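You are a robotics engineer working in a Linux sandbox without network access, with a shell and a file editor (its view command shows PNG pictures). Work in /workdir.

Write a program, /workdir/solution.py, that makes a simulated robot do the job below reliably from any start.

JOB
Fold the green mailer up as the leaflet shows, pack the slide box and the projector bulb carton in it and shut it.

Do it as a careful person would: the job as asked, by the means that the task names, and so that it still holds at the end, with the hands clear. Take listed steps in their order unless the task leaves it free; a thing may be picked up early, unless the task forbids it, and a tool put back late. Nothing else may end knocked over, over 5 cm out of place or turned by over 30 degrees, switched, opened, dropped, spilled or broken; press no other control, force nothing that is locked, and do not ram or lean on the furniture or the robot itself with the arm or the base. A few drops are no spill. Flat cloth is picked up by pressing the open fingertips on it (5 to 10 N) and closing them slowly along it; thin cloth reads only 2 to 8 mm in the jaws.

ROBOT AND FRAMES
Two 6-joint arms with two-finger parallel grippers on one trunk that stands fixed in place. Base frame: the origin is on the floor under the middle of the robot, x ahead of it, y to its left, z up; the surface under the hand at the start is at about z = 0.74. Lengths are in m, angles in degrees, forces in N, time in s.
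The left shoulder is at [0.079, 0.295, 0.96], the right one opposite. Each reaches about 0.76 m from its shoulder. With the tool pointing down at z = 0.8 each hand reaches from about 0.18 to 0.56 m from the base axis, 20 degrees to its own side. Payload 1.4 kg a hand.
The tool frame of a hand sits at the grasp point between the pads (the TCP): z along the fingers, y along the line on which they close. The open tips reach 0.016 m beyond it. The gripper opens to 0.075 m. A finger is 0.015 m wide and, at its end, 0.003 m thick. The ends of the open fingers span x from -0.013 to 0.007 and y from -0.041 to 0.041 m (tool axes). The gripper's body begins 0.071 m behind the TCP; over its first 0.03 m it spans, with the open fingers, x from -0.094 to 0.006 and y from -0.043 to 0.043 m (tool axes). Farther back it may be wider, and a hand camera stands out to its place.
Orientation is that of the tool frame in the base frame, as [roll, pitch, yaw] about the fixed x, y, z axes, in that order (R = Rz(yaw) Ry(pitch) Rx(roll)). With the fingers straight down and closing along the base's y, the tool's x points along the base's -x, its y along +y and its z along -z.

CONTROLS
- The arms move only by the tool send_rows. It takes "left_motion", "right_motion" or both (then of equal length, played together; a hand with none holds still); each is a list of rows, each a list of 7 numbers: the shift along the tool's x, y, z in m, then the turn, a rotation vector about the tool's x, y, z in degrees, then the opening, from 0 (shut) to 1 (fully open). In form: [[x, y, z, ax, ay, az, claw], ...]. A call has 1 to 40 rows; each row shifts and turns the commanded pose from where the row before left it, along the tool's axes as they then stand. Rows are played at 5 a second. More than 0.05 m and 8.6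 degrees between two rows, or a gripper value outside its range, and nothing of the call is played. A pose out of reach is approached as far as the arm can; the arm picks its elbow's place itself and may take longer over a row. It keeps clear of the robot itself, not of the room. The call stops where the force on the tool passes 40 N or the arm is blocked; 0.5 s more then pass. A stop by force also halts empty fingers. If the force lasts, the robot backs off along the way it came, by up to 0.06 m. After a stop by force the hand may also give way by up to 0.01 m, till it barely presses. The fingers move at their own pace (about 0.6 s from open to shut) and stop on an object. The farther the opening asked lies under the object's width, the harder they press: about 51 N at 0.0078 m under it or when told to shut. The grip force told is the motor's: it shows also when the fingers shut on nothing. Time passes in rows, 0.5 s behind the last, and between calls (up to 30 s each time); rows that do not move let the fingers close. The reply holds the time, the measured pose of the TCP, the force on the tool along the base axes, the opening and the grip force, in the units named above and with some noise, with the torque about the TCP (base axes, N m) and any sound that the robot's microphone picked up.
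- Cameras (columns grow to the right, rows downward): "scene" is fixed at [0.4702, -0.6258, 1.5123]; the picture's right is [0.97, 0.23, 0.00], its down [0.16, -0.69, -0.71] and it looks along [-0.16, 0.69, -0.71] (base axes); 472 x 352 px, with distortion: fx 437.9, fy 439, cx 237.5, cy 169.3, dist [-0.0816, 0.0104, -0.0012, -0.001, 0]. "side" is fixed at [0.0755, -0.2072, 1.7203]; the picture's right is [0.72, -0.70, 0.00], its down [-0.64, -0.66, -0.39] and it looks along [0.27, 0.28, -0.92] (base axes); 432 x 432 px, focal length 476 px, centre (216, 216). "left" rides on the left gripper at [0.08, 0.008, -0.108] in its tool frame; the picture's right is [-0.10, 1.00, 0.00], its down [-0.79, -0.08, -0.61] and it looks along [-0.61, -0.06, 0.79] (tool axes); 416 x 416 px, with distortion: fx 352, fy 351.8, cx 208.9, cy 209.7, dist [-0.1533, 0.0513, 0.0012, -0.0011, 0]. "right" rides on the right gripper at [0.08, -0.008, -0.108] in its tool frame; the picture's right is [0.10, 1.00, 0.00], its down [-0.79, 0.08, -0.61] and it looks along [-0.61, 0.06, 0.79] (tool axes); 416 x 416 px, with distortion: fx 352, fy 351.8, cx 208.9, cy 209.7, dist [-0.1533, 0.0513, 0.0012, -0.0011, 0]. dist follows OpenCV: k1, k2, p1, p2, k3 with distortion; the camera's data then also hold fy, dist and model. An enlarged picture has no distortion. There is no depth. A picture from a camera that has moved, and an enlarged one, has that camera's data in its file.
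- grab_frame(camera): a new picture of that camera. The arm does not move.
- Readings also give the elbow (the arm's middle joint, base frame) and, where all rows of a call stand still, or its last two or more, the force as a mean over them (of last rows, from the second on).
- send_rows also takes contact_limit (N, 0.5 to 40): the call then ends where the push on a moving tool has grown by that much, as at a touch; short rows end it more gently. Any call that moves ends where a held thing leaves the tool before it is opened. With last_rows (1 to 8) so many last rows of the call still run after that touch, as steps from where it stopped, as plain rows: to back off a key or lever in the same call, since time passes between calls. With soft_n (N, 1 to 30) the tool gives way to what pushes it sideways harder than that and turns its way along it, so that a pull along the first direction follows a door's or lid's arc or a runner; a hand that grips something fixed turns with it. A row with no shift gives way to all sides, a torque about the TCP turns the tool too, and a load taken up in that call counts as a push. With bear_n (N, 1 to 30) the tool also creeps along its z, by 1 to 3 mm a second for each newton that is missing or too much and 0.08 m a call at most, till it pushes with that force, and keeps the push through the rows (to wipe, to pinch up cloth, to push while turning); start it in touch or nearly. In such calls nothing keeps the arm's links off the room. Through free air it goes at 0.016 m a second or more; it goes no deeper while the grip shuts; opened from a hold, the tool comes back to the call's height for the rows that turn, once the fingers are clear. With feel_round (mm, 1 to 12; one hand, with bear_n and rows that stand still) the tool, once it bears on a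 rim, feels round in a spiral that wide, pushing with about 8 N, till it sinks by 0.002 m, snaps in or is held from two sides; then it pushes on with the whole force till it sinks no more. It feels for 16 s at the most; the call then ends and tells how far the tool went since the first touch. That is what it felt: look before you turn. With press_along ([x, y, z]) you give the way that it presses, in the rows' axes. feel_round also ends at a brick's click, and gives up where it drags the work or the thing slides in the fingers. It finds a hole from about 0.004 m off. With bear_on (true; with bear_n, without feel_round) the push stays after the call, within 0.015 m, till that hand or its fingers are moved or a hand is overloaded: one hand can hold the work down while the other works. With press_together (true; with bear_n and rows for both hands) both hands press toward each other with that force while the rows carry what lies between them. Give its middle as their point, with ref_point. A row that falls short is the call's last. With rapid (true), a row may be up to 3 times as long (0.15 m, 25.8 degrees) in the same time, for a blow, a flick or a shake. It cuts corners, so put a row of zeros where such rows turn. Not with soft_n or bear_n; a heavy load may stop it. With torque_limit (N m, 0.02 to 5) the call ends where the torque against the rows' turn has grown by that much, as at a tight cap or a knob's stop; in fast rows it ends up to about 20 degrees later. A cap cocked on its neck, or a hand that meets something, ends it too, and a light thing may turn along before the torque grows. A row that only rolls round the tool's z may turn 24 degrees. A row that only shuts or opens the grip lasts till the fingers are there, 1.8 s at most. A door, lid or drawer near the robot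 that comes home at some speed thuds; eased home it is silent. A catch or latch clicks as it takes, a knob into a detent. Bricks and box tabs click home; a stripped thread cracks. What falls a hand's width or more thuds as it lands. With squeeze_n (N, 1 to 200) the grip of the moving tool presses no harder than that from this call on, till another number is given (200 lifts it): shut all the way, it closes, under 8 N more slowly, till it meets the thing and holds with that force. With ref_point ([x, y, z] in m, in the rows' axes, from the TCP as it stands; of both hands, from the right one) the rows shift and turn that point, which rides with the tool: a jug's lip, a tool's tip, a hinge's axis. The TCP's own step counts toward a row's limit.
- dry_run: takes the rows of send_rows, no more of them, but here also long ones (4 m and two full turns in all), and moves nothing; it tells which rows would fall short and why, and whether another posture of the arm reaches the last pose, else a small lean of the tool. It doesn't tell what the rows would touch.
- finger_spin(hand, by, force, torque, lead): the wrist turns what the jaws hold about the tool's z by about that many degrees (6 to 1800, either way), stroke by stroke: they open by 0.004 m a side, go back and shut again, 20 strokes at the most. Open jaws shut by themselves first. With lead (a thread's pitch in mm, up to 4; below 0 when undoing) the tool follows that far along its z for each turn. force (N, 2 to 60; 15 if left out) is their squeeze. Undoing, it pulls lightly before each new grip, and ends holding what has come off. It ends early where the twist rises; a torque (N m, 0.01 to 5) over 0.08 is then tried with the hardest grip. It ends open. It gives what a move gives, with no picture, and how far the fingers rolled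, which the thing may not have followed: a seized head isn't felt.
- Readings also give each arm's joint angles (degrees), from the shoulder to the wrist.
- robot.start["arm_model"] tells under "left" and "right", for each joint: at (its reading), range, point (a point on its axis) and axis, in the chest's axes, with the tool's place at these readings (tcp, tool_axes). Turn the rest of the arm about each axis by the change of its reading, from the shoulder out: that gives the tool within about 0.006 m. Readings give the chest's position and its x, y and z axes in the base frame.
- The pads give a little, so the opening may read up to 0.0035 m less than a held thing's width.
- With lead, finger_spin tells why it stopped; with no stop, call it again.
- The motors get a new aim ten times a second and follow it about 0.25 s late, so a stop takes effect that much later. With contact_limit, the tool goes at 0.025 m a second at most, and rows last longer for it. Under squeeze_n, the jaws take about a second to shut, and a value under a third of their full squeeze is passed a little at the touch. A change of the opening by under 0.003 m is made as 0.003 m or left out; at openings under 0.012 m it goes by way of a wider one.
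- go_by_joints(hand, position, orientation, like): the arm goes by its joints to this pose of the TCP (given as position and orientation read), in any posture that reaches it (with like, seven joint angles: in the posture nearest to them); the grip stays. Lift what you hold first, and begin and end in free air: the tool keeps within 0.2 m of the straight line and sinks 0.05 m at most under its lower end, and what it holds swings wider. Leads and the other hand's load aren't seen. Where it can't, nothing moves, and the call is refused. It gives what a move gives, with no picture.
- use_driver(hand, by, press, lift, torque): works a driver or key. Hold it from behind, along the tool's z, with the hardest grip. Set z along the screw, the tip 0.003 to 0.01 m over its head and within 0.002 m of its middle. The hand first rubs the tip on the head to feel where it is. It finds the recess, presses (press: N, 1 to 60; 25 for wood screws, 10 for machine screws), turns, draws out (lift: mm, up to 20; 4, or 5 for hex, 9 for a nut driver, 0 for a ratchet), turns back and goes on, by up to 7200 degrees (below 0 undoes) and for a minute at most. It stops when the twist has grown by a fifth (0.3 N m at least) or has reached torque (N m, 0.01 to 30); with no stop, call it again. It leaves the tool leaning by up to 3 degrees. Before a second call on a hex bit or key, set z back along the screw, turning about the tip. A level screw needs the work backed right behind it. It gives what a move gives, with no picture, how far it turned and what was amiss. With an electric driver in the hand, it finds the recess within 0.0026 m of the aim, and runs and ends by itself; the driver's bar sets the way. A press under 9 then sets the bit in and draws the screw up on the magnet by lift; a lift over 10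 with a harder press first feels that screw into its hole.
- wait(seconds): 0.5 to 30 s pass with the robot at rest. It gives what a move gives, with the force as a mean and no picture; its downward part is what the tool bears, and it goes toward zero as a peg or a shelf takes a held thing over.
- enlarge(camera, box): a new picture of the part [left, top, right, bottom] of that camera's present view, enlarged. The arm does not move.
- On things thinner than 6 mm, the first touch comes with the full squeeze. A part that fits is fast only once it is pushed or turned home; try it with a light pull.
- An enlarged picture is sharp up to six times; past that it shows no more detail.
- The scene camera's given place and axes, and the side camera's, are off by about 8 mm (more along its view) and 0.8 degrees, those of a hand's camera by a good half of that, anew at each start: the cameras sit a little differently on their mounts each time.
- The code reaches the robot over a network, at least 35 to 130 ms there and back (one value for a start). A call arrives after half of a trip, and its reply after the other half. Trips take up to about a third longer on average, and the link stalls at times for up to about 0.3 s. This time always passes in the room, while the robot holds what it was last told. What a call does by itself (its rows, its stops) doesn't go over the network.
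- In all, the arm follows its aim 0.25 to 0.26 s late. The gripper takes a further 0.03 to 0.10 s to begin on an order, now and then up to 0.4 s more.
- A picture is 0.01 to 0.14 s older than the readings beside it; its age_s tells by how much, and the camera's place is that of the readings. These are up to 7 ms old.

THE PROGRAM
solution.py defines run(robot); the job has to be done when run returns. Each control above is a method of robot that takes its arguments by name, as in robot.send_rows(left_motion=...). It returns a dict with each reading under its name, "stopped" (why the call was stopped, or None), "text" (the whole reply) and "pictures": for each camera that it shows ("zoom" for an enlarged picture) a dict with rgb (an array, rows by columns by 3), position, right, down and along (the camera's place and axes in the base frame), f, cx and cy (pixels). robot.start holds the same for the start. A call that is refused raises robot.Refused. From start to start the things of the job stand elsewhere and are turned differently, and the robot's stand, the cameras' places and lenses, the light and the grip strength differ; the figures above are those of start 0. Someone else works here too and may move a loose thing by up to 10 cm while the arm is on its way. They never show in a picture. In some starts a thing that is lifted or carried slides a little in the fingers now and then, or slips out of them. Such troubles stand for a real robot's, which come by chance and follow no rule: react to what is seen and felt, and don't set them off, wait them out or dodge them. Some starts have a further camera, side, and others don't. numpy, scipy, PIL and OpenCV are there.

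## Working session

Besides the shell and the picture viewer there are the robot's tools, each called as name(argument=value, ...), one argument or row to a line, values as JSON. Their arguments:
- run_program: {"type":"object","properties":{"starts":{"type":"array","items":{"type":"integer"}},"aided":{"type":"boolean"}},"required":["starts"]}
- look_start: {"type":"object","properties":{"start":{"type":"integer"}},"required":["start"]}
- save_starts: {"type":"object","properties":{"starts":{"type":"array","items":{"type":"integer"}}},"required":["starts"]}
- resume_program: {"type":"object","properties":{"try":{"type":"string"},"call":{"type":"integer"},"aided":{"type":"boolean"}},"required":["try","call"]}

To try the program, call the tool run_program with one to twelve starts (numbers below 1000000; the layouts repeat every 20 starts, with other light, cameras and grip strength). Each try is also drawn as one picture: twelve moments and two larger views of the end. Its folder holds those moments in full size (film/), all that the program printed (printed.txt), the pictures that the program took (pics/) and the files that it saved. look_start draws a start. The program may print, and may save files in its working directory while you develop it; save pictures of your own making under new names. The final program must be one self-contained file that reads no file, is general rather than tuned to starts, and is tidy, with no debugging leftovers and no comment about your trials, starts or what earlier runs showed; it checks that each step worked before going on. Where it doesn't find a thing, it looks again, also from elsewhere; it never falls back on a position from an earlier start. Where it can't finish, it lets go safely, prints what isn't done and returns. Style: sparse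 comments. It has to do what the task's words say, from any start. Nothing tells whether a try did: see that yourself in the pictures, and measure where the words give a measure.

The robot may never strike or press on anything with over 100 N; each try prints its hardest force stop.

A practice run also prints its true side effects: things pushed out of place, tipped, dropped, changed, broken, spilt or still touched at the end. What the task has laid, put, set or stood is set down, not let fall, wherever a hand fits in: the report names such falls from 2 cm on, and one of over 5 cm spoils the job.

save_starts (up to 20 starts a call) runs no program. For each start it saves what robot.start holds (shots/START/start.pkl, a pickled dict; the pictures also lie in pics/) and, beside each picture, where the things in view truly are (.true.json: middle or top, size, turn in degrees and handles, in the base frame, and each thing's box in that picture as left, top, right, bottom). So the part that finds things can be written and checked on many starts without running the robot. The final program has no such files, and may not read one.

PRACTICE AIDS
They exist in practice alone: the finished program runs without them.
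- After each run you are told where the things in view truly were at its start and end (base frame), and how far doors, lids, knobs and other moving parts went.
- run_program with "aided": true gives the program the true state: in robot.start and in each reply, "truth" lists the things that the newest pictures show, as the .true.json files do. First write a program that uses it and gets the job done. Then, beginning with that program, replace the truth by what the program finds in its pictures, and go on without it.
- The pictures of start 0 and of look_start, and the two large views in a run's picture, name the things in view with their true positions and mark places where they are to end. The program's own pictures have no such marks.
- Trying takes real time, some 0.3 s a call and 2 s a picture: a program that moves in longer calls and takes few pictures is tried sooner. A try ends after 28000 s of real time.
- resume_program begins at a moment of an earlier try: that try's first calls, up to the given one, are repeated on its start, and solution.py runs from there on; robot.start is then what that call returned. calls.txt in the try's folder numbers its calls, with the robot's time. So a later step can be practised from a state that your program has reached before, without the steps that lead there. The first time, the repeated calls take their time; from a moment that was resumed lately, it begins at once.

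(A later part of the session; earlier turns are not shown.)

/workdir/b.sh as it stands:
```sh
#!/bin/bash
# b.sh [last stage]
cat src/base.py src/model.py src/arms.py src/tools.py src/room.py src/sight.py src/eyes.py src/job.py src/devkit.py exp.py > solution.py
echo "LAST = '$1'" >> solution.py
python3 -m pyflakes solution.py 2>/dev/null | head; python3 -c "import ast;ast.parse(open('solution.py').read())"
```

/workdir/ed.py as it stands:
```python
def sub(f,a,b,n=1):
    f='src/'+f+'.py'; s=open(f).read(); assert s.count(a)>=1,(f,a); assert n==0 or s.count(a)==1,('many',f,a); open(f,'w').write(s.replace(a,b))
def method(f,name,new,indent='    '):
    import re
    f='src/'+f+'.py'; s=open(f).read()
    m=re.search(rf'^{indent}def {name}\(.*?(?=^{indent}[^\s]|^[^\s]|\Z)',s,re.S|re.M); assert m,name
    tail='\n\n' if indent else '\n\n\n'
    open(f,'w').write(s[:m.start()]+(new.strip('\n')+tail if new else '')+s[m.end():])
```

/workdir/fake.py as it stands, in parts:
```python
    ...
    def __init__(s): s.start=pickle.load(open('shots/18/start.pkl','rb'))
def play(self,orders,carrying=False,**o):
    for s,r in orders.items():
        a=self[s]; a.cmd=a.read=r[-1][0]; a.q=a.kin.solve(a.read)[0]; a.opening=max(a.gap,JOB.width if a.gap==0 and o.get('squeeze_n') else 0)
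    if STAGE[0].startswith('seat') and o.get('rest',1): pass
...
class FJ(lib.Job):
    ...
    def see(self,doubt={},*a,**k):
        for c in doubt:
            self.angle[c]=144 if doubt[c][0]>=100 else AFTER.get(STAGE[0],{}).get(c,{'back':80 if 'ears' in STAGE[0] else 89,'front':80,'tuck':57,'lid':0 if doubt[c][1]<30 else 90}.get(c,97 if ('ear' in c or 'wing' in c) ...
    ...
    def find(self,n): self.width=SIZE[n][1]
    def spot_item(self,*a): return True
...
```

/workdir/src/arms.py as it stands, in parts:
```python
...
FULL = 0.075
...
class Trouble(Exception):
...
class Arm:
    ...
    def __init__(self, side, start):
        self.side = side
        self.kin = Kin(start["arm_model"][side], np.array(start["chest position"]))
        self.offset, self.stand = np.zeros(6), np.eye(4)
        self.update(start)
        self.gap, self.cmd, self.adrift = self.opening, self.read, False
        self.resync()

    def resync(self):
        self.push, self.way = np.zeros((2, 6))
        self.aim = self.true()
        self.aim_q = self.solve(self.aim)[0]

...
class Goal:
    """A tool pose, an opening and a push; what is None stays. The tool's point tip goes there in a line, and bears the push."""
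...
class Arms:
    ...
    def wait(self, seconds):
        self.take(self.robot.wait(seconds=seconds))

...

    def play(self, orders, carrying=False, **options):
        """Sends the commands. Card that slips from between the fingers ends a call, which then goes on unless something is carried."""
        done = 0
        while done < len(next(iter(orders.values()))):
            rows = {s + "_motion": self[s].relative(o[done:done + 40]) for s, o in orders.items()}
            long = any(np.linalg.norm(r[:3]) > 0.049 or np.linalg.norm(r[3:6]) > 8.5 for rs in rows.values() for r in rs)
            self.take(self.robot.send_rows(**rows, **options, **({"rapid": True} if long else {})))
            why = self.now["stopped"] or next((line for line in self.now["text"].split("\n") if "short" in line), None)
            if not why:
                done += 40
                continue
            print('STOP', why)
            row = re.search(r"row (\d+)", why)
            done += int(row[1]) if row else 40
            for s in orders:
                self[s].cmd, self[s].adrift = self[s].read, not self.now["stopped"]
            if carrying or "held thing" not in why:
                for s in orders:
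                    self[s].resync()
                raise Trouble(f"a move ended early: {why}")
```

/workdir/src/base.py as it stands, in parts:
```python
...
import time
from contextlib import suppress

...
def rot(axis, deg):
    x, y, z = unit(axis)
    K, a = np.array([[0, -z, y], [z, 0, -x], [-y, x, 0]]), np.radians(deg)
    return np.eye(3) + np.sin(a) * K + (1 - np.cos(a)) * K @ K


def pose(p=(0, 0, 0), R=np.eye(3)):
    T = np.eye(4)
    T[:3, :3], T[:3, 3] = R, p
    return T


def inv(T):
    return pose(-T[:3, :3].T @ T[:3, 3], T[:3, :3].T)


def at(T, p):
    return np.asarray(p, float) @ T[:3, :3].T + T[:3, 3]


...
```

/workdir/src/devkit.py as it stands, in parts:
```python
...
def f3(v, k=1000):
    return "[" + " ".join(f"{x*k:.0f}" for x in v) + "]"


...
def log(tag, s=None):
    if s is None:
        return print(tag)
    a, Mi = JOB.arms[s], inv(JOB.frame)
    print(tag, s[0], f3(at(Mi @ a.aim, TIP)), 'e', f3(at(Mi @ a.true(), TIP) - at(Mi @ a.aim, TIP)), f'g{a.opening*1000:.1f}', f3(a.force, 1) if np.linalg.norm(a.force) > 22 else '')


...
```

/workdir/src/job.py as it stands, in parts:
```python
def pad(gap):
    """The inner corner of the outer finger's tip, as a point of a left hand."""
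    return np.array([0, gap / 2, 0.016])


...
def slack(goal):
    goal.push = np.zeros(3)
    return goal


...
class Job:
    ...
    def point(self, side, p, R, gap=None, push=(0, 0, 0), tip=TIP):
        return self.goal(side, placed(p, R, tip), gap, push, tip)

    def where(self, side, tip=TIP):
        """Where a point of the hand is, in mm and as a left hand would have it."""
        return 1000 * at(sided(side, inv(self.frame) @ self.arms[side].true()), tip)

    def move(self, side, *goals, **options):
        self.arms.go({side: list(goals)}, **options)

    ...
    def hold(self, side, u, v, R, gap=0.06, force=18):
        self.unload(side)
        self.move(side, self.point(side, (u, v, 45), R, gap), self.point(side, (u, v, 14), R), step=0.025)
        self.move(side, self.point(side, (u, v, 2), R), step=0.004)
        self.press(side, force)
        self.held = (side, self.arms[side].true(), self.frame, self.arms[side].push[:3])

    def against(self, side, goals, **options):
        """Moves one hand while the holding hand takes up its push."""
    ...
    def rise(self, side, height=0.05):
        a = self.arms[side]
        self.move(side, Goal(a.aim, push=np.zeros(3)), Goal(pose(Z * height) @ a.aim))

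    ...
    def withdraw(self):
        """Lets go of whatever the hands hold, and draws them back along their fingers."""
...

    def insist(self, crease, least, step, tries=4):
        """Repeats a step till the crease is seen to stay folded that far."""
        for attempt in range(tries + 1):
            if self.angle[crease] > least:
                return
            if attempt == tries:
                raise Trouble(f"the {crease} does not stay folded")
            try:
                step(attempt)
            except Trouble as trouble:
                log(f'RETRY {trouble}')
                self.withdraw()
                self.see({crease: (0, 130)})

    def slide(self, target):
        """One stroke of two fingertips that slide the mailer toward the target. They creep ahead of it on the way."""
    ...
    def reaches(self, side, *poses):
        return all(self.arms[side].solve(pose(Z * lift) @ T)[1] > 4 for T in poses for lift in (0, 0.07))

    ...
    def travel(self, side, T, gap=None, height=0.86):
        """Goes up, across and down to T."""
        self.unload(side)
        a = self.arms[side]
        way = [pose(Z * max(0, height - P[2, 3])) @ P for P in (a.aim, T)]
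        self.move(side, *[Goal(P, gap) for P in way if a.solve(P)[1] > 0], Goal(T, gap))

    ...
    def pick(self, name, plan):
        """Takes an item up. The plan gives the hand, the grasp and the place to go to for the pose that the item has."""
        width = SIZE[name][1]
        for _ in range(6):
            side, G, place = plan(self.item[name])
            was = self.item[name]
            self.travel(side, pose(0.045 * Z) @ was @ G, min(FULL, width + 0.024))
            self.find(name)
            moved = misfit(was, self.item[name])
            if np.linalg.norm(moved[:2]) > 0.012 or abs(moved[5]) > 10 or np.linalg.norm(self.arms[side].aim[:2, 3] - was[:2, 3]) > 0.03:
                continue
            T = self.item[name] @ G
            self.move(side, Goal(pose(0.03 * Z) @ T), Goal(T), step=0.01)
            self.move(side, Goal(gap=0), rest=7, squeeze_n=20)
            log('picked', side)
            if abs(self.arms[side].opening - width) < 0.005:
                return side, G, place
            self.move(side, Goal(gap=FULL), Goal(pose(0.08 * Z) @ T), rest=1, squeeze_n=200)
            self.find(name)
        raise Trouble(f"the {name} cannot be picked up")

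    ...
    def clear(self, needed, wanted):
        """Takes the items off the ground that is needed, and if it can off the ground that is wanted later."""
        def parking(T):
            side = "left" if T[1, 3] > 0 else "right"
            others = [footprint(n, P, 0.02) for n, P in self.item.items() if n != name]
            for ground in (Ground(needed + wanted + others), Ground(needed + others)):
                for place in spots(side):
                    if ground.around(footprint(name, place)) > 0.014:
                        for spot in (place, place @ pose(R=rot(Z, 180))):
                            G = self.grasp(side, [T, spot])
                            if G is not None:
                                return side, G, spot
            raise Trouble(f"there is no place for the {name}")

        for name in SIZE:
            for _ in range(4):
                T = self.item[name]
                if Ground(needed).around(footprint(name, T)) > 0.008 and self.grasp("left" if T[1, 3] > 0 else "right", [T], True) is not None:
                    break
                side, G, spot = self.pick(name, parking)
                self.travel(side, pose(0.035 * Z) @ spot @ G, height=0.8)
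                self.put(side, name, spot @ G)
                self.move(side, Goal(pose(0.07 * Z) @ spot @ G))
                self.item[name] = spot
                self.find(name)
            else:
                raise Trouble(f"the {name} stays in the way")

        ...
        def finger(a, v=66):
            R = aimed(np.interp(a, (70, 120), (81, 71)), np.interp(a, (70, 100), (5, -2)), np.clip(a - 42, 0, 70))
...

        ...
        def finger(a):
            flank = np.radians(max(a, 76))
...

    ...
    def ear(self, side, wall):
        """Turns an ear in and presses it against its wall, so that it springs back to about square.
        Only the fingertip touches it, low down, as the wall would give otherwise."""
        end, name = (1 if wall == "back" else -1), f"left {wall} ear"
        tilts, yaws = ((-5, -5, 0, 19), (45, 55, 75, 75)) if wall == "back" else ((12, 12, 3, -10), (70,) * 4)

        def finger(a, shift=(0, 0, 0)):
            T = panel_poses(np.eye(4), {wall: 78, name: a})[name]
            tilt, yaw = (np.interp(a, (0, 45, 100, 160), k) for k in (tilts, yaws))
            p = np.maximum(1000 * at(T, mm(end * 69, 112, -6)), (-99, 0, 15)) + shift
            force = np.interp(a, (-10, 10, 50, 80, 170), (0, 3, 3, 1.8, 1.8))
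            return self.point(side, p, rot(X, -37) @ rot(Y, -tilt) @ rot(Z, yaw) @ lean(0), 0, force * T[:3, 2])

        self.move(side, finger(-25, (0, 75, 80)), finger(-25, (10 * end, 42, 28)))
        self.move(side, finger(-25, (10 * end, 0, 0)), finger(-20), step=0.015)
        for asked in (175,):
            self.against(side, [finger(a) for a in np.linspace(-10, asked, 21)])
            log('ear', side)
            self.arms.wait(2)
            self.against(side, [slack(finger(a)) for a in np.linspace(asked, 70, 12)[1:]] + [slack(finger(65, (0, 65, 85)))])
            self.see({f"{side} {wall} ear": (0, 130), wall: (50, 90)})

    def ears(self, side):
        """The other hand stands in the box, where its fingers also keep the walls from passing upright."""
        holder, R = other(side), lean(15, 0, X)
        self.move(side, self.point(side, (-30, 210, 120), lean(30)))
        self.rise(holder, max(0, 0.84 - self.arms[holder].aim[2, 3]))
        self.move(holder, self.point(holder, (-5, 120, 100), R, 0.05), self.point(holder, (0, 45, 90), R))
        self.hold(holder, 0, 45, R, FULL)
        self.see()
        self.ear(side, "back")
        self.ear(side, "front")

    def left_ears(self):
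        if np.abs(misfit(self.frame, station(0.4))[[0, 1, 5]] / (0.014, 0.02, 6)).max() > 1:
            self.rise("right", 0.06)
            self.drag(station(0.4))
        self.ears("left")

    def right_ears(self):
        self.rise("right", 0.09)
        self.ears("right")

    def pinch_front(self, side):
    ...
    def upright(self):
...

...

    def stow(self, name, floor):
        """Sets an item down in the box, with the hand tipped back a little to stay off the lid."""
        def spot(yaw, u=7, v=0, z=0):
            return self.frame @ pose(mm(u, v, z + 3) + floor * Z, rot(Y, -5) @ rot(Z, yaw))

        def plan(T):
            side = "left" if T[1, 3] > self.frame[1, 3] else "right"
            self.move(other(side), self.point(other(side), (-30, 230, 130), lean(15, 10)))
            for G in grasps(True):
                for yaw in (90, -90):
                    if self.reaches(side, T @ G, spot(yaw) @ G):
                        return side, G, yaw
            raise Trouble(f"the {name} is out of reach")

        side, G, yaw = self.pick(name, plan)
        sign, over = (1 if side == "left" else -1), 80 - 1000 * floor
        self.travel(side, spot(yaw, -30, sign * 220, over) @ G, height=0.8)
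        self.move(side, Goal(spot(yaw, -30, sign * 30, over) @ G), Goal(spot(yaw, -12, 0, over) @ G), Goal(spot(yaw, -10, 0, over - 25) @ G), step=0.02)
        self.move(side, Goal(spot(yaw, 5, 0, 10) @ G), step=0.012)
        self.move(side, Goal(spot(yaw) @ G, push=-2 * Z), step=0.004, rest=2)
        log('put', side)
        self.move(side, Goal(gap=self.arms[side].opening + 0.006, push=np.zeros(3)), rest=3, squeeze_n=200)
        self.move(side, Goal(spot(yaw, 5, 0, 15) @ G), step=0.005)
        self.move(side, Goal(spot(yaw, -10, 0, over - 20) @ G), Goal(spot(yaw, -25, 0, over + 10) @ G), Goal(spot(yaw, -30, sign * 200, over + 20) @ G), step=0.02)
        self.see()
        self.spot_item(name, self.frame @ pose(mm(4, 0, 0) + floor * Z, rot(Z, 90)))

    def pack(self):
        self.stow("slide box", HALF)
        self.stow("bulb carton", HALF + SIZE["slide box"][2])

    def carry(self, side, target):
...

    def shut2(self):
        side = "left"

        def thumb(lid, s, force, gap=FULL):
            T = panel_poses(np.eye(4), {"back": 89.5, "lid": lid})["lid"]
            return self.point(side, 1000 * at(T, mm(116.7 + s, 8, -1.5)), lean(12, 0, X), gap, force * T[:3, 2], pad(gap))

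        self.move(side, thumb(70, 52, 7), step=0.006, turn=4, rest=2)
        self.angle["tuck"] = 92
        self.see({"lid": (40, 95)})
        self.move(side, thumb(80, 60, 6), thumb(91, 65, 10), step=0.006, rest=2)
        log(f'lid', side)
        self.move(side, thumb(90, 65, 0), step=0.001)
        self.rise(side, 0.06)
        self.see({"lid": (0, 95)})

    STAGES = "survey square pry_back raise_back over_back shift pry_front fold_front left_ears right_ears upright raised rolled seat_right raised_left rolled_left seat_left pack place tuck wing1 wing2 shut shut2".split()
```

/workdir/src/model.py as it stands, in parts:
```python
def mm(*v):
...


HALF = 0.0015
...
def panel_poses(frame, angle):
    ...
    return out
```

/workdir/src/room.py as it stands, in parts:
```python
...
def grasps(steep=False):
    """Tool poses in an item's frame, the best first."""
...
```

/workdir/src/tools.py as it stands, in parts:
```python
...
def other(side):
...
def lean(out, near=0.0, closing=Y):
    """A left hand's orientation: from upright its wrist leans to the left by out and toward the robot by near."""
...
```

```bash
cd /workdir && python3 - <<'E'
from ed import *
sub('arms','self.gap, self.cmd, self.adrift = self.opening, self.read, False','self.gap, self.cmd, self.adrift, self.laden = self.opening, self.read, False, False')
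sub('arms','def play(self, orders, carrying=False, **options):','def play(self, orders, **options):')
sub('arms','''            if carrying or "held thing" not in why:
                for s in orders:
                    self[s].resync()
''','''            if "held thing" not in why or any(self[s].laden for s in orders):
                for s in orders:
                    self[s].resync()
                    self[s].laden = False
''')
sub('job','''            if abs(self.arms[side].opening - width) < 0.005:
                return side, G, place
''','''            if abs(self.arms[side].opening - width) < 0.005:
                self.arms[side].laden = True
                return side, G, place
''')
method('job','put','''
    def put(self, side, T):
        a = self.arms[side]
        self.move(side, Goal(T, push=-2 * Z), step=0.004, rest=2)
        log('put', side)
        a.laden = False
        self.move(side, Goal(gap=a.opening + 0.006, push=0 * Z), rest=3, squeeze_n=200)
''')
sub('job','''                side, G, spot = self.pick(name, parking)
                self.travel(side, pose(0.035 * Z) @ spot @ G, height=0.8)
                self.put(side, name, spot @ G)
                self.move(side, Goal(pose(0.07 * Z) @ spot @ G))
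                self.item[name] = spot
                self.find(name)
''','''                with self.attempt():
                    side, G, spot = self.pick(name, parking)
                    self.travel(side, pose(0.012 * Z) @ spot @ G, height=0.775)
                    self.put(side, spot @ G)
                    self.move(side, Goal(pose(0.07 * Z) @ spot @ G))
                    self.item[name] = spot
                self.find(name)
''')
sub('job','''    def insist(self, crease, least, step, tries=4):''','''    @contextmanager
    def attempt(self, doubt={}):
        """If the step inside goes wrong, the hands are drawn back and the mailer is looked at anew."""
        try:
            yield
        except Trouble as trouble:
            log(f'RETRY {trouble}')
            self.withdraw()
            self.see(doubt)

    def insist(self, crease, least, step, tries=4):''')
sub('job','''            try:
                step(attempt)
            except Trouble as trouble:
                log(f'RETRY {trouble}')
                self.withdraw()
                self.see({crease: (0, 130)})
''','''            with self.attempt({crease: (0, 130)}):
                step(attempt)
''')
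sub('base','from contextlib import suppress','from contextlib import contextmanager, suppress')
sub('job','''        for asked in (175,):
            self.against(side, [finger(a) for a in np.linspace(-10, asked, 21)])
            log('ear', side)
            self.arms.wait(2)
            self.against(side, [slack(finger(a)) for a in np.linspace(asked, 70, 12)[1:]] + [slack(finger(65, (0, 65, 85)))])
            self.see({f"{side} {wall} ear": (0, 130), wall: (50, 90)})
''','''        self.against(side, [finger(a) for a in np.linspace(-10, 175, 21)])
        log('ear', side)
        self.arms.wait(2)
        self.against(side, [slack(finger(a)) for a in np.linspace(175, 70, 12)[1:]] + [slack(finger(65, (0, 65, 85)))])
        self.see({f"{side} {wall} ear": (0, 130), wall: (50, 90)})
''')
method('job','ears','''
    def ears(self, side):
        """The other hand stands in the box, where its fingers also keep the walls from passing upright."""
        holder, R = other(side), lean(15, 0, X)

        def step(attempt):
            if not self.arms[holder].push.any():
                self.move(side, self.point(side, (-30, 210, 120), lean(30)))
                self.rise(holder, max(0, 0.84 - self.arms[holder].aim[2, 3]))
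                self.move(holder, self.point(holder, (-5, 120, 100), R, 0.05), self.point(holder, (0, 45, 90), R))
                self.hold(holder, 0, 45, R, FULL)
                self.see()
            self.ear(side, wall)

        self.rise("right", 0.09)
        for wall in ("back", "front"):
            self.insist(f"{side} {wall} ear", 80, step, 3)
''')
sub('job','''        self.rise("right", 0.09)
        self.ears("right")
''','''        self.ears("right")
''')
method('job','stow','''
    def stow(self, name, floor):
        """Sets an item down in the box, with the hand tipped back a little to stay off the lid."""
        def spot(yaw, u=7, v=0, z=0):
            return self.frame @ pose(mm(u, v, z + 3) + floor * Z, rot(Y, -5) @ rot(Z, yaw))

        def plan(T):
            side = "left" if T[1, 3] > self.frame[1, 3] else "right"
            self.move(other(side), self.point(other(side), (-30, 230, 130), lean(15, 10)))
            for G in grasps(True) + grasps():
                for yaw in (90, -90):
                    if self.reaches(side, T @ G, spot(yaw) @ G):
                        return side, G, yaw
            raise Trouble(f"the {name} is out of reach")

        for _ in range(4):
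            with self.attempt():
                side, G, yaw = self.pick(name, plan)
                sign, over = (1 if side == "left" else -1), 80 - 1000 * floor
                self.travel(side, spot(yaw, -30, sign * 190, 25 - 1000 * floor) @ G, height=0.775)
                self.move(side, *[Goal(spot(yaw, *p) @ G) for p in ((-30, sign * 160, over), (-30, sign * 30, over), (-12, 0, over), (-10, 0, over - 25))], step=0.025)
                self.move(side, Goal(spot(yaw, 5, 0, 10) @ G), step=0.012)
                self.put(side, spot(yaw) @ G)
                self.move(side, Goal(spot(yaw, 5, 0, 15) @ G), step=0.005)
                self.move(side, *[Goal(spot(yaw, *p) @ G) for p in ((-10, 0, over - 20), (-25, 0, over + 10), (-30, sign * 200, over + 20))], step=0.02)
                self.see()
            if self.spot_item(name, self.frame @ pose(mm(4, 0, 0) + floor * Z, rot(Z, 90))):
                return
            self.find(name)
        raise Trouble(f"the {name} is not in the box")
''')
method('job','shut2','''
    def shut2(self):
        """The finger on the lid stays where it is and presses the lid home."""
        side, first = "left", self.angle["lid"]
        gap = self.arms[side].opening

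        def lid(a):
            return panel_poses(np.eye(4), {"back": 89.5, "lid": a})["lid"]

        def thumb(a, force, gap=FULL):
            return self.point(side, 1000 * at(lid(a), spot), lean(12, 0, X), gap, -force * Z, pad(gap))

        spot = np.r_[at(inv(lid(first)), self.where(side, pad(gap)) / 1000)[:2], -HALF]
        log(f'thumb {f3(spot)}')
        self.move(side, thumb(first, 6, gap), thumb(first + 2, 6), step=0.006, turn=4, rest=2)
        self.angle["tuck"] = 92
        self.see({"lid": (40, 95)})
        self.move(side, thumb(84, 6), thumb(91, 10), step=0.006, rest=2)
        log(f'lid', side)
        self.move(side, thumb(90, 0), step=0.001)
        self.rise(side, 0.06)
        self.see({"lid": (0, 95)})
''')
E
sed -i 's/def play(self,orders,carrying=False,\*\*o)/def play(self,orders,**o)/' fake.py; python3 fake.py; ./b.sh
```

```text
2032
0.27 raise_back 128 spare 7 lean 0 plate 55
0.27 over_back 91 spare 8 lean 0 plate 10
0.27 fold_front 79 spare 4 lean 0 plate 8
0.27 upright 64 spare 2 lean 1 plate 85
0.27 tuck 99 spare 8 lean 0 plate 96
0.27 wing1 86 spare 2 lean 3 plate 77
0.27 wing2 123 spare 2 lean 3 plate 75
1990
0.305 raise_back 134 spare 7 lean 0 plate 60
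0.305 over_back 91 spare 8 lean 0 plate 13
0.305 fold_front 79 spare 4 lean 0 plate 8
0.305 upright 64 spare 2 lean 1 plate 85
0.305 tuck 99 spare 8 lean 0 plate 96
0.305 wing1 86 spare 2 lean 3 plate 77
0.305 wing2 123 spare 2 lean 3 plate 75
[(0, 'survey'), (1, 'square'), (2, 'pry_back'), (3, 'raise_back'), (4, 'over_back'), (5, 'shift'), (6, 'pry_front'), (7, 'fold_front'), (8, 'left_ears'), (9, 'right_ears'), (10, 'upright'), (11, 'raised'), (12, 'rolled'), (13, 'seat_right'), (14, 'raised_left'), (15, 'rolled_left'), (16, 'seat_left'), (17, 'pack'), (18, 'place'), (19, 'tuck'), (20, 'wing1'), (21, 'wing2'), (22, 'shut'), (23, 'shut2')]
```

run_program(
  starts=[0,1,2,6,7,8,9,10,17,19],
  aided=true,
)

```text
start 0: the program ran to its end; ended at 294 s after 217 calls; force stops 0; side effects: none; picture: runs/121_start0/film.png
truly, at the start (base frame, m): green mailer middle [0.27, 0.08, 0.741], turned -87.0 degrees; slide box middle [0.387, 0.28, 0.749], turned 113.0 degrees; green mailer inside top [0.274, 0.08, 0.743], turned -87.0 degrees; projector bulb carton middle [0.422, -0.182, 0.749], turned -169.0 degrees; cartridge fuse middle [0.271, -0.48, 0.761], turned -90.0 degrees; cartridge fuse middle [0.319, -0.48, 0.761], turned -90.0 degrees; main plug middle [0.39, -0.48, 0.772], turned -90.0 degrees; fuse parts board middle [0.3, -0.48, 0.752], turned -90.0 degrees; green mailer left back ear middle [0.348, 0.186, 0.741], turned to 0.0 degrees (shut 90.0, open 0.0); green mailer left wall top middle [0.264, 0.231, 0.741], turned to -0.0 degrees (shut 90.0, open 0.0); green mailer left outer wall middle [0.265, 0.196, 0.741], turned to -0.0 degrees (shut 90.0, open 0.0); green mailer left inner wall middle [0.262, 0.266, 0.741],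 turned to -0.0 degrees (shut 90.0, open 0.0); green mailer left lid wing middle [0.432, 0.183, 0.741], turned to 0.0 degrees (shut 90.0, open 0.0); green mailer back wall middle [0.354, 0.083, 0.741], turned to -0.0 degrees (shut 90.0, open 0.0); green mailer left front ear middle [0.183, 0.179, 0.741], turned to -0.0 degrees (shut 90.0, open 0.0); green mailer lid middle [0.437, 0.087, 0.741], turned to -0.0 degrees (shut 90.0, open 0.0)
truly, at the end (base frame, m): green mailer middle [0.296, 0.009, 0.742], turned -87.0 degrees; slide box middle [0.464, 0.298, 0.749], turned 180.0 degrees; green mailer inside top [0.3, 0.009, 0.743], turned -87.0 degrees; projector bulb carton middle [0.453, -0.271, 0.749], turned -179.0 degrees; cartridge fuse middle [0.271, -0.48, 0.761], turned -90.0 degrees; cartridge fuse middle [0.319, -0.48, 0.761], turned -90.0 degrees; knurled panel nut middle [0.21, -0.451, 0.755], turned -90.0 degrees; main plug middle [0.39, -0.48, 0.772], turned -90.0 degrees; fuse parts board middle [0.3, -0.48, 0.752], turned -90.0 degrees; knurled panel nut middle [0.21, -0.509, 0.755], turned -90.0 degrees; worn impeller middle [0.22, 0.56, 0.753], turned -90.0 degrees; scrap tray middle [0.4, 0.515, 0.754], turned -90.0 degrees; steel wing nut middle [0.294, 0.696, 0.917], turned -90.0 degrees; green mailer left inner wall middle [0.285, 0.196, 0.742], turned to 0.3 degrees (shut 90.0, open 0.0); green mailer right inner wall middle [0.306, -0.177, 0.742], turned to 0.5 degrees (shut 90.0, open 0.0); pump strainer middle [0.325, 0.75, 0.904], turned -90.0 degrees
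truly, parts that move: green mailer left back ear turns from 90 (shut) to 0 (open) degrees: 0 at the start, -9.2 to 12.6 on the way, 0.8 at the end; green mailer left wall top turns from 90 (shut) to 0 (open) degrees: -0 at the start, -0.3 to 1.2 on the way, 0.9 at the end; green mailer left outer wall turns from 90 (shut) to 0 (open) degrees: -0 at the start, -0.3 to 1.2 on the way, -0 at the end; green mailer left inner wall turns from 90 (shut) to 0 (open) degrees: -0 at the start, -0 to 0.5 on the way, 0.3 at the end; green mailer left lid wing turns from 90 (shut) to 0 (open) degrees: 0 at the start, -0.1 to 3.3 on the way, -0.1 at the end; green mailer back wall turns from 90 (shut) to 0 (open) degrees: -0 at the start, -0 to 102 on the way, 67.7 at the end; green mailer left front ear turns from 90 (shut) to 0 (open) degrees: -0 at the start, -0 to 1.2 on the way, 1.1 at the end; green mailer lid turns from 90 (shut) to 0 (open) degrees: -0 at the start, -3.3 to 0.1 on the way, 0.1 at the end
[ WARN:0@194.822] global loadsave.cpp:1063 imwrite_ Unsupported depth image for selected encoder is fallbacked to CV_8U.

start 1: the program crashed; ended at 506 s after 336 calls; force stops 0; side effects: ml box is still touched; ml box right inner is still touched; ml box front is still touched; picture: runs/121_start1/film.png
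truly, at the start (base frame, m): green mailer middle [0.289, -0.032, 0.741], turned -78.0 degrees; slide box middle [0.599, 0.169, 0.749], turned 170.0 degrees; green mailer inside top [0.293, -0.032, 0.743], turned -78.0 degrees; projector bulb carton middle [0.365, -0.361, 0.749], turned 165.0 degrees; steel wing nut middle [0.344, 0.596, 0.917], turned -90.0 degrees; pump strainer middle [0.375, 0.65, 0.904], turned -90.0 degrees; pump housing middle [0.384, 0.642, 0.869], turned -90.0 degrees; pump gasket middle [0.375, 0.65, 0.841], turned -90.0 degrees; pump motor middle [0.375, 0.65, 0.828], turned -90.0 degrees; worn impeller middle [0.27, 0.46, 0.753], turned -90.0 degrees; scrap tray middle [0.45, 0.415, 0.754], turned -90.0 degrees; green mailer right inner wall middle [0.328, -0.215, 0.741], turned to -0.0 degrees (shut 90.0, open 0.0); green mailer right wall top middle [0.32, -0.181, 0.741], turned to -0.0 degrees (shut 90.0, open 0.0); green mailer right outer wall middle [0.313, -0.146, 0.741], turned to -0.0 degrees (shut 90.0, open 0.0); green mailer right back ear middle [0.391, -0.116, 0.741], turned to 0.0 degrees (shut 90.0, open 0.0); green mailer right front ear middle [0.23, -0.15, 0.741], turned to -0.0 degrees (shut 90.0, open 0.0)
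truly, at the end (base frame, m): green mailer middle [0.391, 0.015, 0.741], turned -90.0 degrees; slide box middle [0.454, 0.303, 0.749], turned 180.0 degrees; green mailer inside top [0.395, 0.015, 0.743], turned -90.0 degrees; projector bulb carton middle [0.447, -0.266, 0.749], turned -179.0 degrees; green mailer right front ear middle [0.361, -0.065, 0.773], turned to 90.0 degrees (shut 90.0, open 0.0); green mailer right inner wall middle [0.391, -0.062, 0.776], turned to 99.4 degrees (shut 90.0, open 0.0); green mailer right outer wall middle [0.391, -0.068, 0.774], turned to 89.7 degrees (shut 90.0, open 0.0); green mailer right back ear middle [0.42, -0.065, 0.773], turned to 90.0 degrees (shut 90.0, open 0.0); green mailer right wall top middle [0.391, -0.065, 0.807], turned to 80.4 degrees (shut 90.0, open 0.0); green mailer front wall middle [0.339, 0.015, 0.774], turned to 88.1 degrees (shut 90.0, open 0.0); green mailer right lid wing middle [0.444, -0.081, 0.856], turned to 0.0 degrees (shut 90.0, open 0.0); green mailer back wall middle [0.443, 0.015, 0.774], turned to 89.3 degrees (shut 90.0, open 0.0); green mailer lid middle [0.445, 0.015, 0.856], turned to -1.0 degrees (shut 90.0, open 0.0); green mailer left front ear middle [0.362, 0.093, 0.773], turned to 96.4 degrees (shut 90.0, open 0.0); green mailer left back ear middle [0.421, 0.093, 0.773], turned to 95.3 degrees (shut 90.0, open 0.0); green mailer tuck flap middle [0.448, 0.015, 0.935], turned to -0.0 degrees (shut 90.0, open 0.0)
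truly, parts that move: green mailer right inner wall turns from 90 (shut) to 0 (open) degrees: -0 at the start, -0 to 110.2 on the way, 99.4 at the end; green mailer right wall top turns from 90 (shut) to 0 (open) degrees: -0 at the start, -0.9 to 90.1 on the way, 80.4 at the end; green mailer right outer wall turns from 90 (shut) to 0 (open) degrees: -0 at the start, -2.4 to 90.6 on the way, 89.7 at the end; green mailer right back ear turns from 90 (shut) to 0 (open) degrees: 0 at the start, -14.1 to 172 on the way, 90 at the end; green mailer right front ear turns from 90 (shut) to 0 (open) degrees: -0 at the start, -20.8 to 172 on the way, 90 at the end; green mailer left inner wall turns from 90 (shut) to 0 (open) degrees: -0 at the start, -0 to -0 on the way, -0 at the end; green mailer back wall turns from 90 (shut) to 0 (open) degrees: -0 at the start, -0 to 101.6 on the way, 89.3 at the end; green mailer lid turns from 90 (shut) to 0 (open) degrees: -0 at the start, -3.4 to -0 on the way, -1 at the end
[ WARN:0@182.758] global loadsave.cpp:1063 imwrite_ Unsupported depth image for selected encoder is fallbacked to CV_8U.
Traceback (most recent call last):
  File "solution.py", line 1619, in run
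    getattr(JOB, name)()
    ~~~~~~~~~~~~~~~~~~^^
  File "solution.py", line 1321, in seat_right
    self.latch("right")
    ~~~~~~~~~~^^^^^^^^^
  File "solution.py", line 1293, in latch
    self.seat(side)
    ~~~~~~~~~^^^^^^
  File "solution.py", line 1284, in seat
    self.see()
    ~~~~~~~~^^
  File "solution.py", line 1028, in see
    frame, angle, _, share = track(views, self.frame, self.angle, doubt, self.locked)
                             ~~~~~^^^^^^^^^^^^^^^^^^^^^^^^^^^^^^^^^^^^^^^^^^^^^^^^^^^
  File "solution.py", line 617, in track
    frame, angle, information, share = fit(views, frame, angle, spread, (0.001, 0.12), reaches)
                                       ~~~^^^^^^^^^^^^^^^^^^^^^^^^^^^^^^^^^^^^^^^^^^^^^^^^^^^^^
  File "solution.py", line 559, in fit
    J = np.hstack([np.vstack([W @ motions.T * MOVES[panel] for _, _, W, panel in seen]), block_diag(*[-s[2] @ twists(v.T).T for s, v in zip(seen, views)])])
                   ~~~~~~~~~^^^^^^^^^^^^^^^^^^^^^^^^^^^^^^^^^^^^^^^^^^^^^^^^^^^^^^^^^^^
ValueError: need at least one array to concatenate

start 2: the program ran to its end; ended at 249 s after 189 calls; force stops 0; side effects: ml box left back ear is still touched; picture: runs/121_start2/film.png
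truly, at the start (base frame, m): green mailer middle [0.349, 0.02, 0.741], turned -69.0 degrees; slide box middle [0.473, 0.265, 0.749], turned 4.0 degrees; green mailer inside top [0.352, 0.021, 0.743], turned -69.0 degrees; projector bulb carton middle [0.544, -0.141, 0.749], turned -157.0 degrees; knurled panel nut middle [0.31, -0.459, 0.755], turned -90.0 degrees; cartridge fuse middle [0.371, -0.43, 0.761], turned -90.0 degrees; cartridge fuse middle [0.419, -0.43, 0.761], turned -90.0 degrees; knurled panel nut middle [0.31, -0.401, 0.755], turned -90.0 degrees; fuse parts board middle [0.4, -0.43, 0.752], turned -90.0 degrees; main plug middle [0.49, -0.43, 0.772], turned -90.0 degrees; panel cover middle [0.308, -0.68, 0.751], turned -90.0 degrees; fuse panel middle [0.475, -0.68, 0.763], turned -90.0 degrees; worn impeller middle [0.32, 0.61, 0.753], turned -90.0 degrees; scrap tray middle [0.5, 0.565, 0.754], turned -90.0 degrees; pump strainer middle [0.425, 0.8, 0.904], turned -90.0 degrees; pump housing middle [0.434, 0.792, 0.869], turned -90.0 degrees
truly, at the end (base frame, m): green mailer middle [0.245, 0.022, 0.743], turned -94.0 degrees; slide box middle [0.465, 0.299, 0.749], turned 0.0 degrees; green mailer inside top [0.249, 0.022, 0.745], turned -94.0 degrees; projector bulb carton middle [0.449, -0.271, 0.749], turned 179.0 degrees; green mailer left back ear middle [0.287, 0.121, 0.773], turned to -21.8 degrees (shut 90.0, open 0.0); green mailer left outer wall middle [0.253, 0.138, 0.744], turned to 0.2 degrees (shut 90.0, open 0.0); green mailer left wall top middle [0.255, 0.174, 0.744], turned to 0.4 degrees (shut 90.0, open 0.0); green mailer left lid wing middle [0.219, 0.12, 0.823], turned to -0.7 degrees (shut 90.0, open 0.0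); green mailer left inner wall middle [0.258, 0.209, 0.744], turned to 0.1 degrees (shut 90.0, open 0.0); green mailer back wall middle [0.273, 0.021, 0.767], turned to 134.6 degrees (shut 90.0, open 0.0); green mailer left front ear middle [0.17, 0.13, 0.741], turned to 0.8 degrees (shut 90.0, open 0.0); green mailer lid middle [0.212, 0.025, 0.823], turned to 1.8 degrees (shut 90.0, open 0.0); green mailer front wall middle [0.162, 0.028, 0.741], turned to 0.7 degrees (shut 90.0, open 0.0); green mailer tuck flap middle [0.153, 0.028, 0.875], turned to -0.0 degrees (shut 90.0, open 0.0); green mailer right back ear middle [0.267, -0.082, 0.766], turned to -1.2 degrees (shut 90.0, open 0.0); green mailer right lid wing middle [0.206, -0.071, 0.822], turned to 0.1 degrees (shut 90.0, open 0.0)
truly, parts that move: green mailer left inner wall turns from 90 (shut) to 0 (open) degrees: -0 at the start, -0 to 0.1 on the way, 0.1 at the end; green mailer left wall top turns from 90 (shut) to 0 (open) degrees: -0 at the start, -0.1 to 0.8 on the way, 0.4 at the end; green mailer left outer wall turns from 90 (shut) to 0 (open) degrees: -0 at the start, -1.7 to 0.9 on the way, 0.2 at the end; green mailer back wall turns from 90 (shut) to 0 (open) degrees: -0 at the start, -0 to 134.6 on the way, 134.6 at the end; green mailer left back ear turns from 90 (shut) to 0 (open) degrees: 0 at the start, -21.8 to 12.1 on the way, -21.8 at the end; green mailer lid turns from 90 (shut) to 0 (open) degrees: -0 at the start, -3.3 to 1.8 on the way, 1.8 at the end; green mailer right back ear turns from 90 (shut) to 0 (open) degrees: 0 at the start, -3.7 to 0 on the way, -1.2 at the end; green mailer right outer wall turns from 90 (shut) to 0 (open) degrees: -0 at the start, -3 to 2.9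 on the way, 0.1 at the end
[ WARN:0@188.609] global loadsave.cpp:1063 imwrite_ Unsupported depth image for selected encoder is fallbacked to CV_8U.

start 6: the program ran to its end; ended at 276 s after 216 calls; force stops 0; side effects: ml box left back ear is still touched; picture: runs/121_start6/film.png
truly, at the start (base frame, m): green mailer middle [0.283, 0.184, 0.741], turned -124.0 degrees; slide box middle [0.484, 0.311, 0.749], turned 95.0 degrees; green mailer inside top [0.287, 0.181, 0.743], turned -124.0 degrees; projector bulb carton middle [0.302, -0.078, 0.749], turned -52.0 degrees; green mailer right back ear middle [0.295, 0.053, 0.741], turned to 0.0 degrees (shut 90.0, open 0.0); green mailer right wall top middle [0.199, 0.058, 0.741], turned to -0.0 degrees (shut 90.0, open 0.0); green mailer right inner wall middle [0.179, 0.029, 0.741], turned to -0.0 degrees (shut 90.0, open 0.0); green mailer right outer wall middle [0.219, 0.087, 0.741], turned to -0.0 degrees (shut 90.0, open 0.0); green mailer right lid wing middle [0.368, 0.012, 0.741], turned to 0.0 degrees (shut 90.0, open 0.0); green mailer back wall middle [0.353, 0.137, 0.741], turned to -0.0 degrees (shut 90.0, open 0.0); green mailer left front ear middle [0.272, 0.315, 0.741], turned to -0.0 degrees (shut 90.0, open 0.0); green mailer lid middle [0.422, 0.091, 0.741], turned to -0.0 degrees (shut 90.0, open 0.0); green mailer left inner wall middle [0.387, 0.339, 0.741], turned to -0.0 degrees (shut 90.0, open 0.0); green mailer left wall top middle [0.368, 0.31, 0.741], turned to -0.0 degrees (shut 90.0, open 0.0); green mailer right front ear middle [0.158, 0.144, 0.741], turned to -0.0 degrees (shut 90.0, open 0.0); green mailer left outer wall middle [0.348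, 0.28, 0.741], turned to -0.0 degrees (shut 90.0, open 0.0)
truly, at the end (base frame, m): green mailer middle [0.265, 0.017, 0.742], turned -95.0 degrees; slide box middle [0.484, 0.311, 0.749], turned 95.0 degrees; green mailer inside top [0.269, 0.017, 0.743], turned -95.0 degrees; projector bulb carton middle [0.459, -0.275, 0.749], turned 1.0 degrees; green mailer left back ear middle [0.308, 0.115, 0.769], turned to -20.7 degrees (shut 90.0, open 0.0); green mailer left outer wall middle [0.276, 0.132, 0.742], turned to 0.4 degrees (shut 90.0, open 0.0); green mailer left wall top middle [0.279, 0.168, 0.742], turned to 1.1 degrees (shut 90.0, open 0.0); green mailer left lid wing middle [0.242, 0.115, 0.821], turned to -0.6 degrees (shut 90.0, open 0.0); green mailer left inner wall middle [0.282, 0.203, 0.743], turned to 0.2 degrees (shut 90.0, open 0.0); green mailer back wall middle [0.293, 0.014, 0.764], turned to 136.8 degrees (shut 90.0, open 0.0); green mailer left front ear middle [0.192, 0.126, 0.743], turned to 1.3 degrees (shut 90.0, open 0.0); green mailer lid middle [0.233, 0.02, 0.821], turned to -0.4 degrees (shut 90.0, open 0.0); green mailer front wall middle [0.182, 0.024, 0.742], turned to 1.1 degrees (shut 90.0, open 0.0); green mailer tuck flap middle [0.176, 0.025, 0.875], turned to 0.1 degrees (shut 90.0, open 0.0); green mailer right back ear middle [0.286, -0.088, 0.764], turned to -2.6 degrees (shut 90.0, open 0.0); cartridge fuse middle [0.271, -0.38, 0.761], turned -90.0 degrees
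truly, parts that move: green mailer right back ear turns from 90 (shut) to 0 (open) degrees: 0 at the start, -4.2 to 0.2 on the way, -2.6 at the end; green mailer right wall top turns from 90 (shut) to 0 (open) degrees: -0 at the start, -1 to 1.1 on the way, -0.9 at the end; green mailer right inner wall turns from 90 (shut) to 0 (open) degrees: -0 at the start, -0 to 1.6 on the way, 0.8 at the end; green mailer right outer wall turns from 90 (shut) to 0 (open) degrees: -0 at the start, -3.6 to 2.5 on the way, 0.1 at the end; green mailer right lid wing turns from 90 (shut) to 0 (open) degrees: 0 at the start, 0 to 0.1 on the way, 0.1 at the end; green mailer back wall turns from 90 (shut) to 0 (open) degrees: -0 at the start, -0 to 136.8 on the way, 136.8 at the end; green mailer left front ear turns from 90 (shut) to 0 (open) degrees: -0 at the start, -0 to 1.4 on the way, 1.3 at the end; green mailer lid turns from 90 (shut) to 0 (open) degrees: -0 at the start, -3.5 to 0.5 on the way, -0.4 at the end
[ WARN:0@207.135] global loadsave.cpp:1063 imwrite_ Unsupported depth image for selected encoder is fallbacked to CV_8U.

start 7: the program ran to its end; ended at 282 s after 208 calls; force stops 0; side effects: ml box left back ear is still touched; picture: runs/121_start7/film.png
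truly, at the start (base frame, m): green mailer middle [0.281, 0.054, 0.741], turned -128.0 degrees; slide box middle [0.606, 0.294, 0.749], turned -17.0 degrees; green mailer inside top [0.284, 0.051, 0.743], turned -128.0 degrees; projector bulb carton middle [0.473, -0.245, 0.749], turned -37.0 degrees; cartridge fuse middle [0.369, -0.48, 0.761], turned -90.0 degrees; cartridge fuse middle [0.321, -0.48, 0.761], turned -90.0 degrees; main plug middle [0.44, -0.48, 0.772], turned -90.0 degrees; fuse parts board middle [0.35, -0.48, 0.752], turned -90.0 degrees; worn impeller middle [0.27, 0.56, 0.753], turned -90.0 degrees; knurled panel nut middle [0.26, -0.509, 0.755], turned -90.0 degrees; knurled panel nut middle [0.26, -0.451, 0.755], turned -90.0 degrees; pump strainer middle [0.375, 0.75, 0.904], turned -90.0 degrees; pump housing middle [0.384, 0.742, 0.869], turned -90.0 degrees; pump gasket middle [0.375, 0.75, 0.841], turned -90.0 degrees; scrap tray middle [0.45, 0.515, 0.754], turned -90.0 degrees; pump motor middle [0.375, 0.75, 0.828], turned -90.0 degrees
truly, at the end (base frame, m): green mailer middle [0.305, 0.004, 0.741], turned -85.0 degrees; slide box middle [0.474, 0.301, 0.749], turned 0.0 degrees; green mailer inside top [0.309, 0.005, 0.743], turned -85.0 degrees; projector bulb carton middle [0.459, -0.271, 0.749], turned -1.0 degrees; green mailer left back ear middle [0.326, 0.109, 0.764], turned to 0.1 degrees (shut 90.0, open 0.0); green mailer left outer wall middle [0.295, 0.12, 0.741], turned to -0.0 degrees (shut 90.0, open 0.0); green mailer left wall top middle [0.291, 0.156, 0.742], turned to 0.7 degrees (shut 90.0, open 0.0); green mailer left lid wing middle [0.271, 0.097, 0.827], turned to -6.2 degrees (shut 90.0, open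 0.0); green mailer left inner wall middle [0.288, 0.19, 0.742], turned to 0.1 degrees (shut 90.0, open 0.0); green mailer left front ear middle [0.214, 0.099, 0.742], turned to 0.8 degrees (shut 90.0, open 0.0); green mailer back wall middle [0.334, 0.007, 0.765], turned to 133.4 degrees (shut 90.0, open 0.0); green mailer lid middle [0.278, 0.002, 0.825], turned to -0.2 degrees (shut 90.0, open 0.0); green mailer front wall middle [0.222, -0.003, 0.742], turned to 0.2 degrees (shut 90.0, open 0.0); green mailer tuck flap middle [0.224, -0.003, 0.882], turned to 0.0 degrees (shut 90.0, open 0.0); green mailer right back ear middle [0.345, -0.095, 0.764], turned to -0.9 degrees (shut 90.0, open 0.0); knurled panel nut middle [0.26, -0.451, 0.755], turned -90.0 degrees
truly, parts that move: green mailer left front ear turns from 90 (shut) to 0 (open) degrees: -0 at the start, -0 to 0.8 on the way, 0.8 at the end; green mailer left inner wall turns from 90 (shut) to 0 (open) degrees: -0 at the start, -0 to 0.1 on the way, 0.1 at the end; green mailer left wall top turns from 90 (shut) to 0 (open) degrees: -0 at the start, -0.1 to 1.4 on the way, 0.7 at the end; green mailer back wall turns from 90 (shut) to 0 (open) degrees: -0 at the start, -0 to 133.4 on the way, 133.4 at the end; green mailer left back ear turns from 90 (shut) to 0 (open) degrees: 0 at the start, -9.8 to 13.8 on the way, 0.1 at the end; green mailer lid turns from 90 (shut) to 0 (open) degrees: -0 at the start, -2.2 to -0 on the way, -0.2 at the end; green mailer left lid wing turns from 90 (shut) to 0 (open) degrees: 0 at the start, -13.5 to 0.2 on the way, -6.2 at the end; green mailer left outer wall turns from 90 (shut) to 0 (open) degrees: -0 at the start, -1.8 to 0.7 on the way, -0 at the end
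[ WARN:0@188.743] global loadsave.cpp:1063 imwrite_ Unsupported depth image for selected encoder is fallbacked to CV_8U.

start 8: the program ran to its end; ended at 299 s after 211 calls; force stops 0; side effects: none; picture: runs/121_start8/film.png
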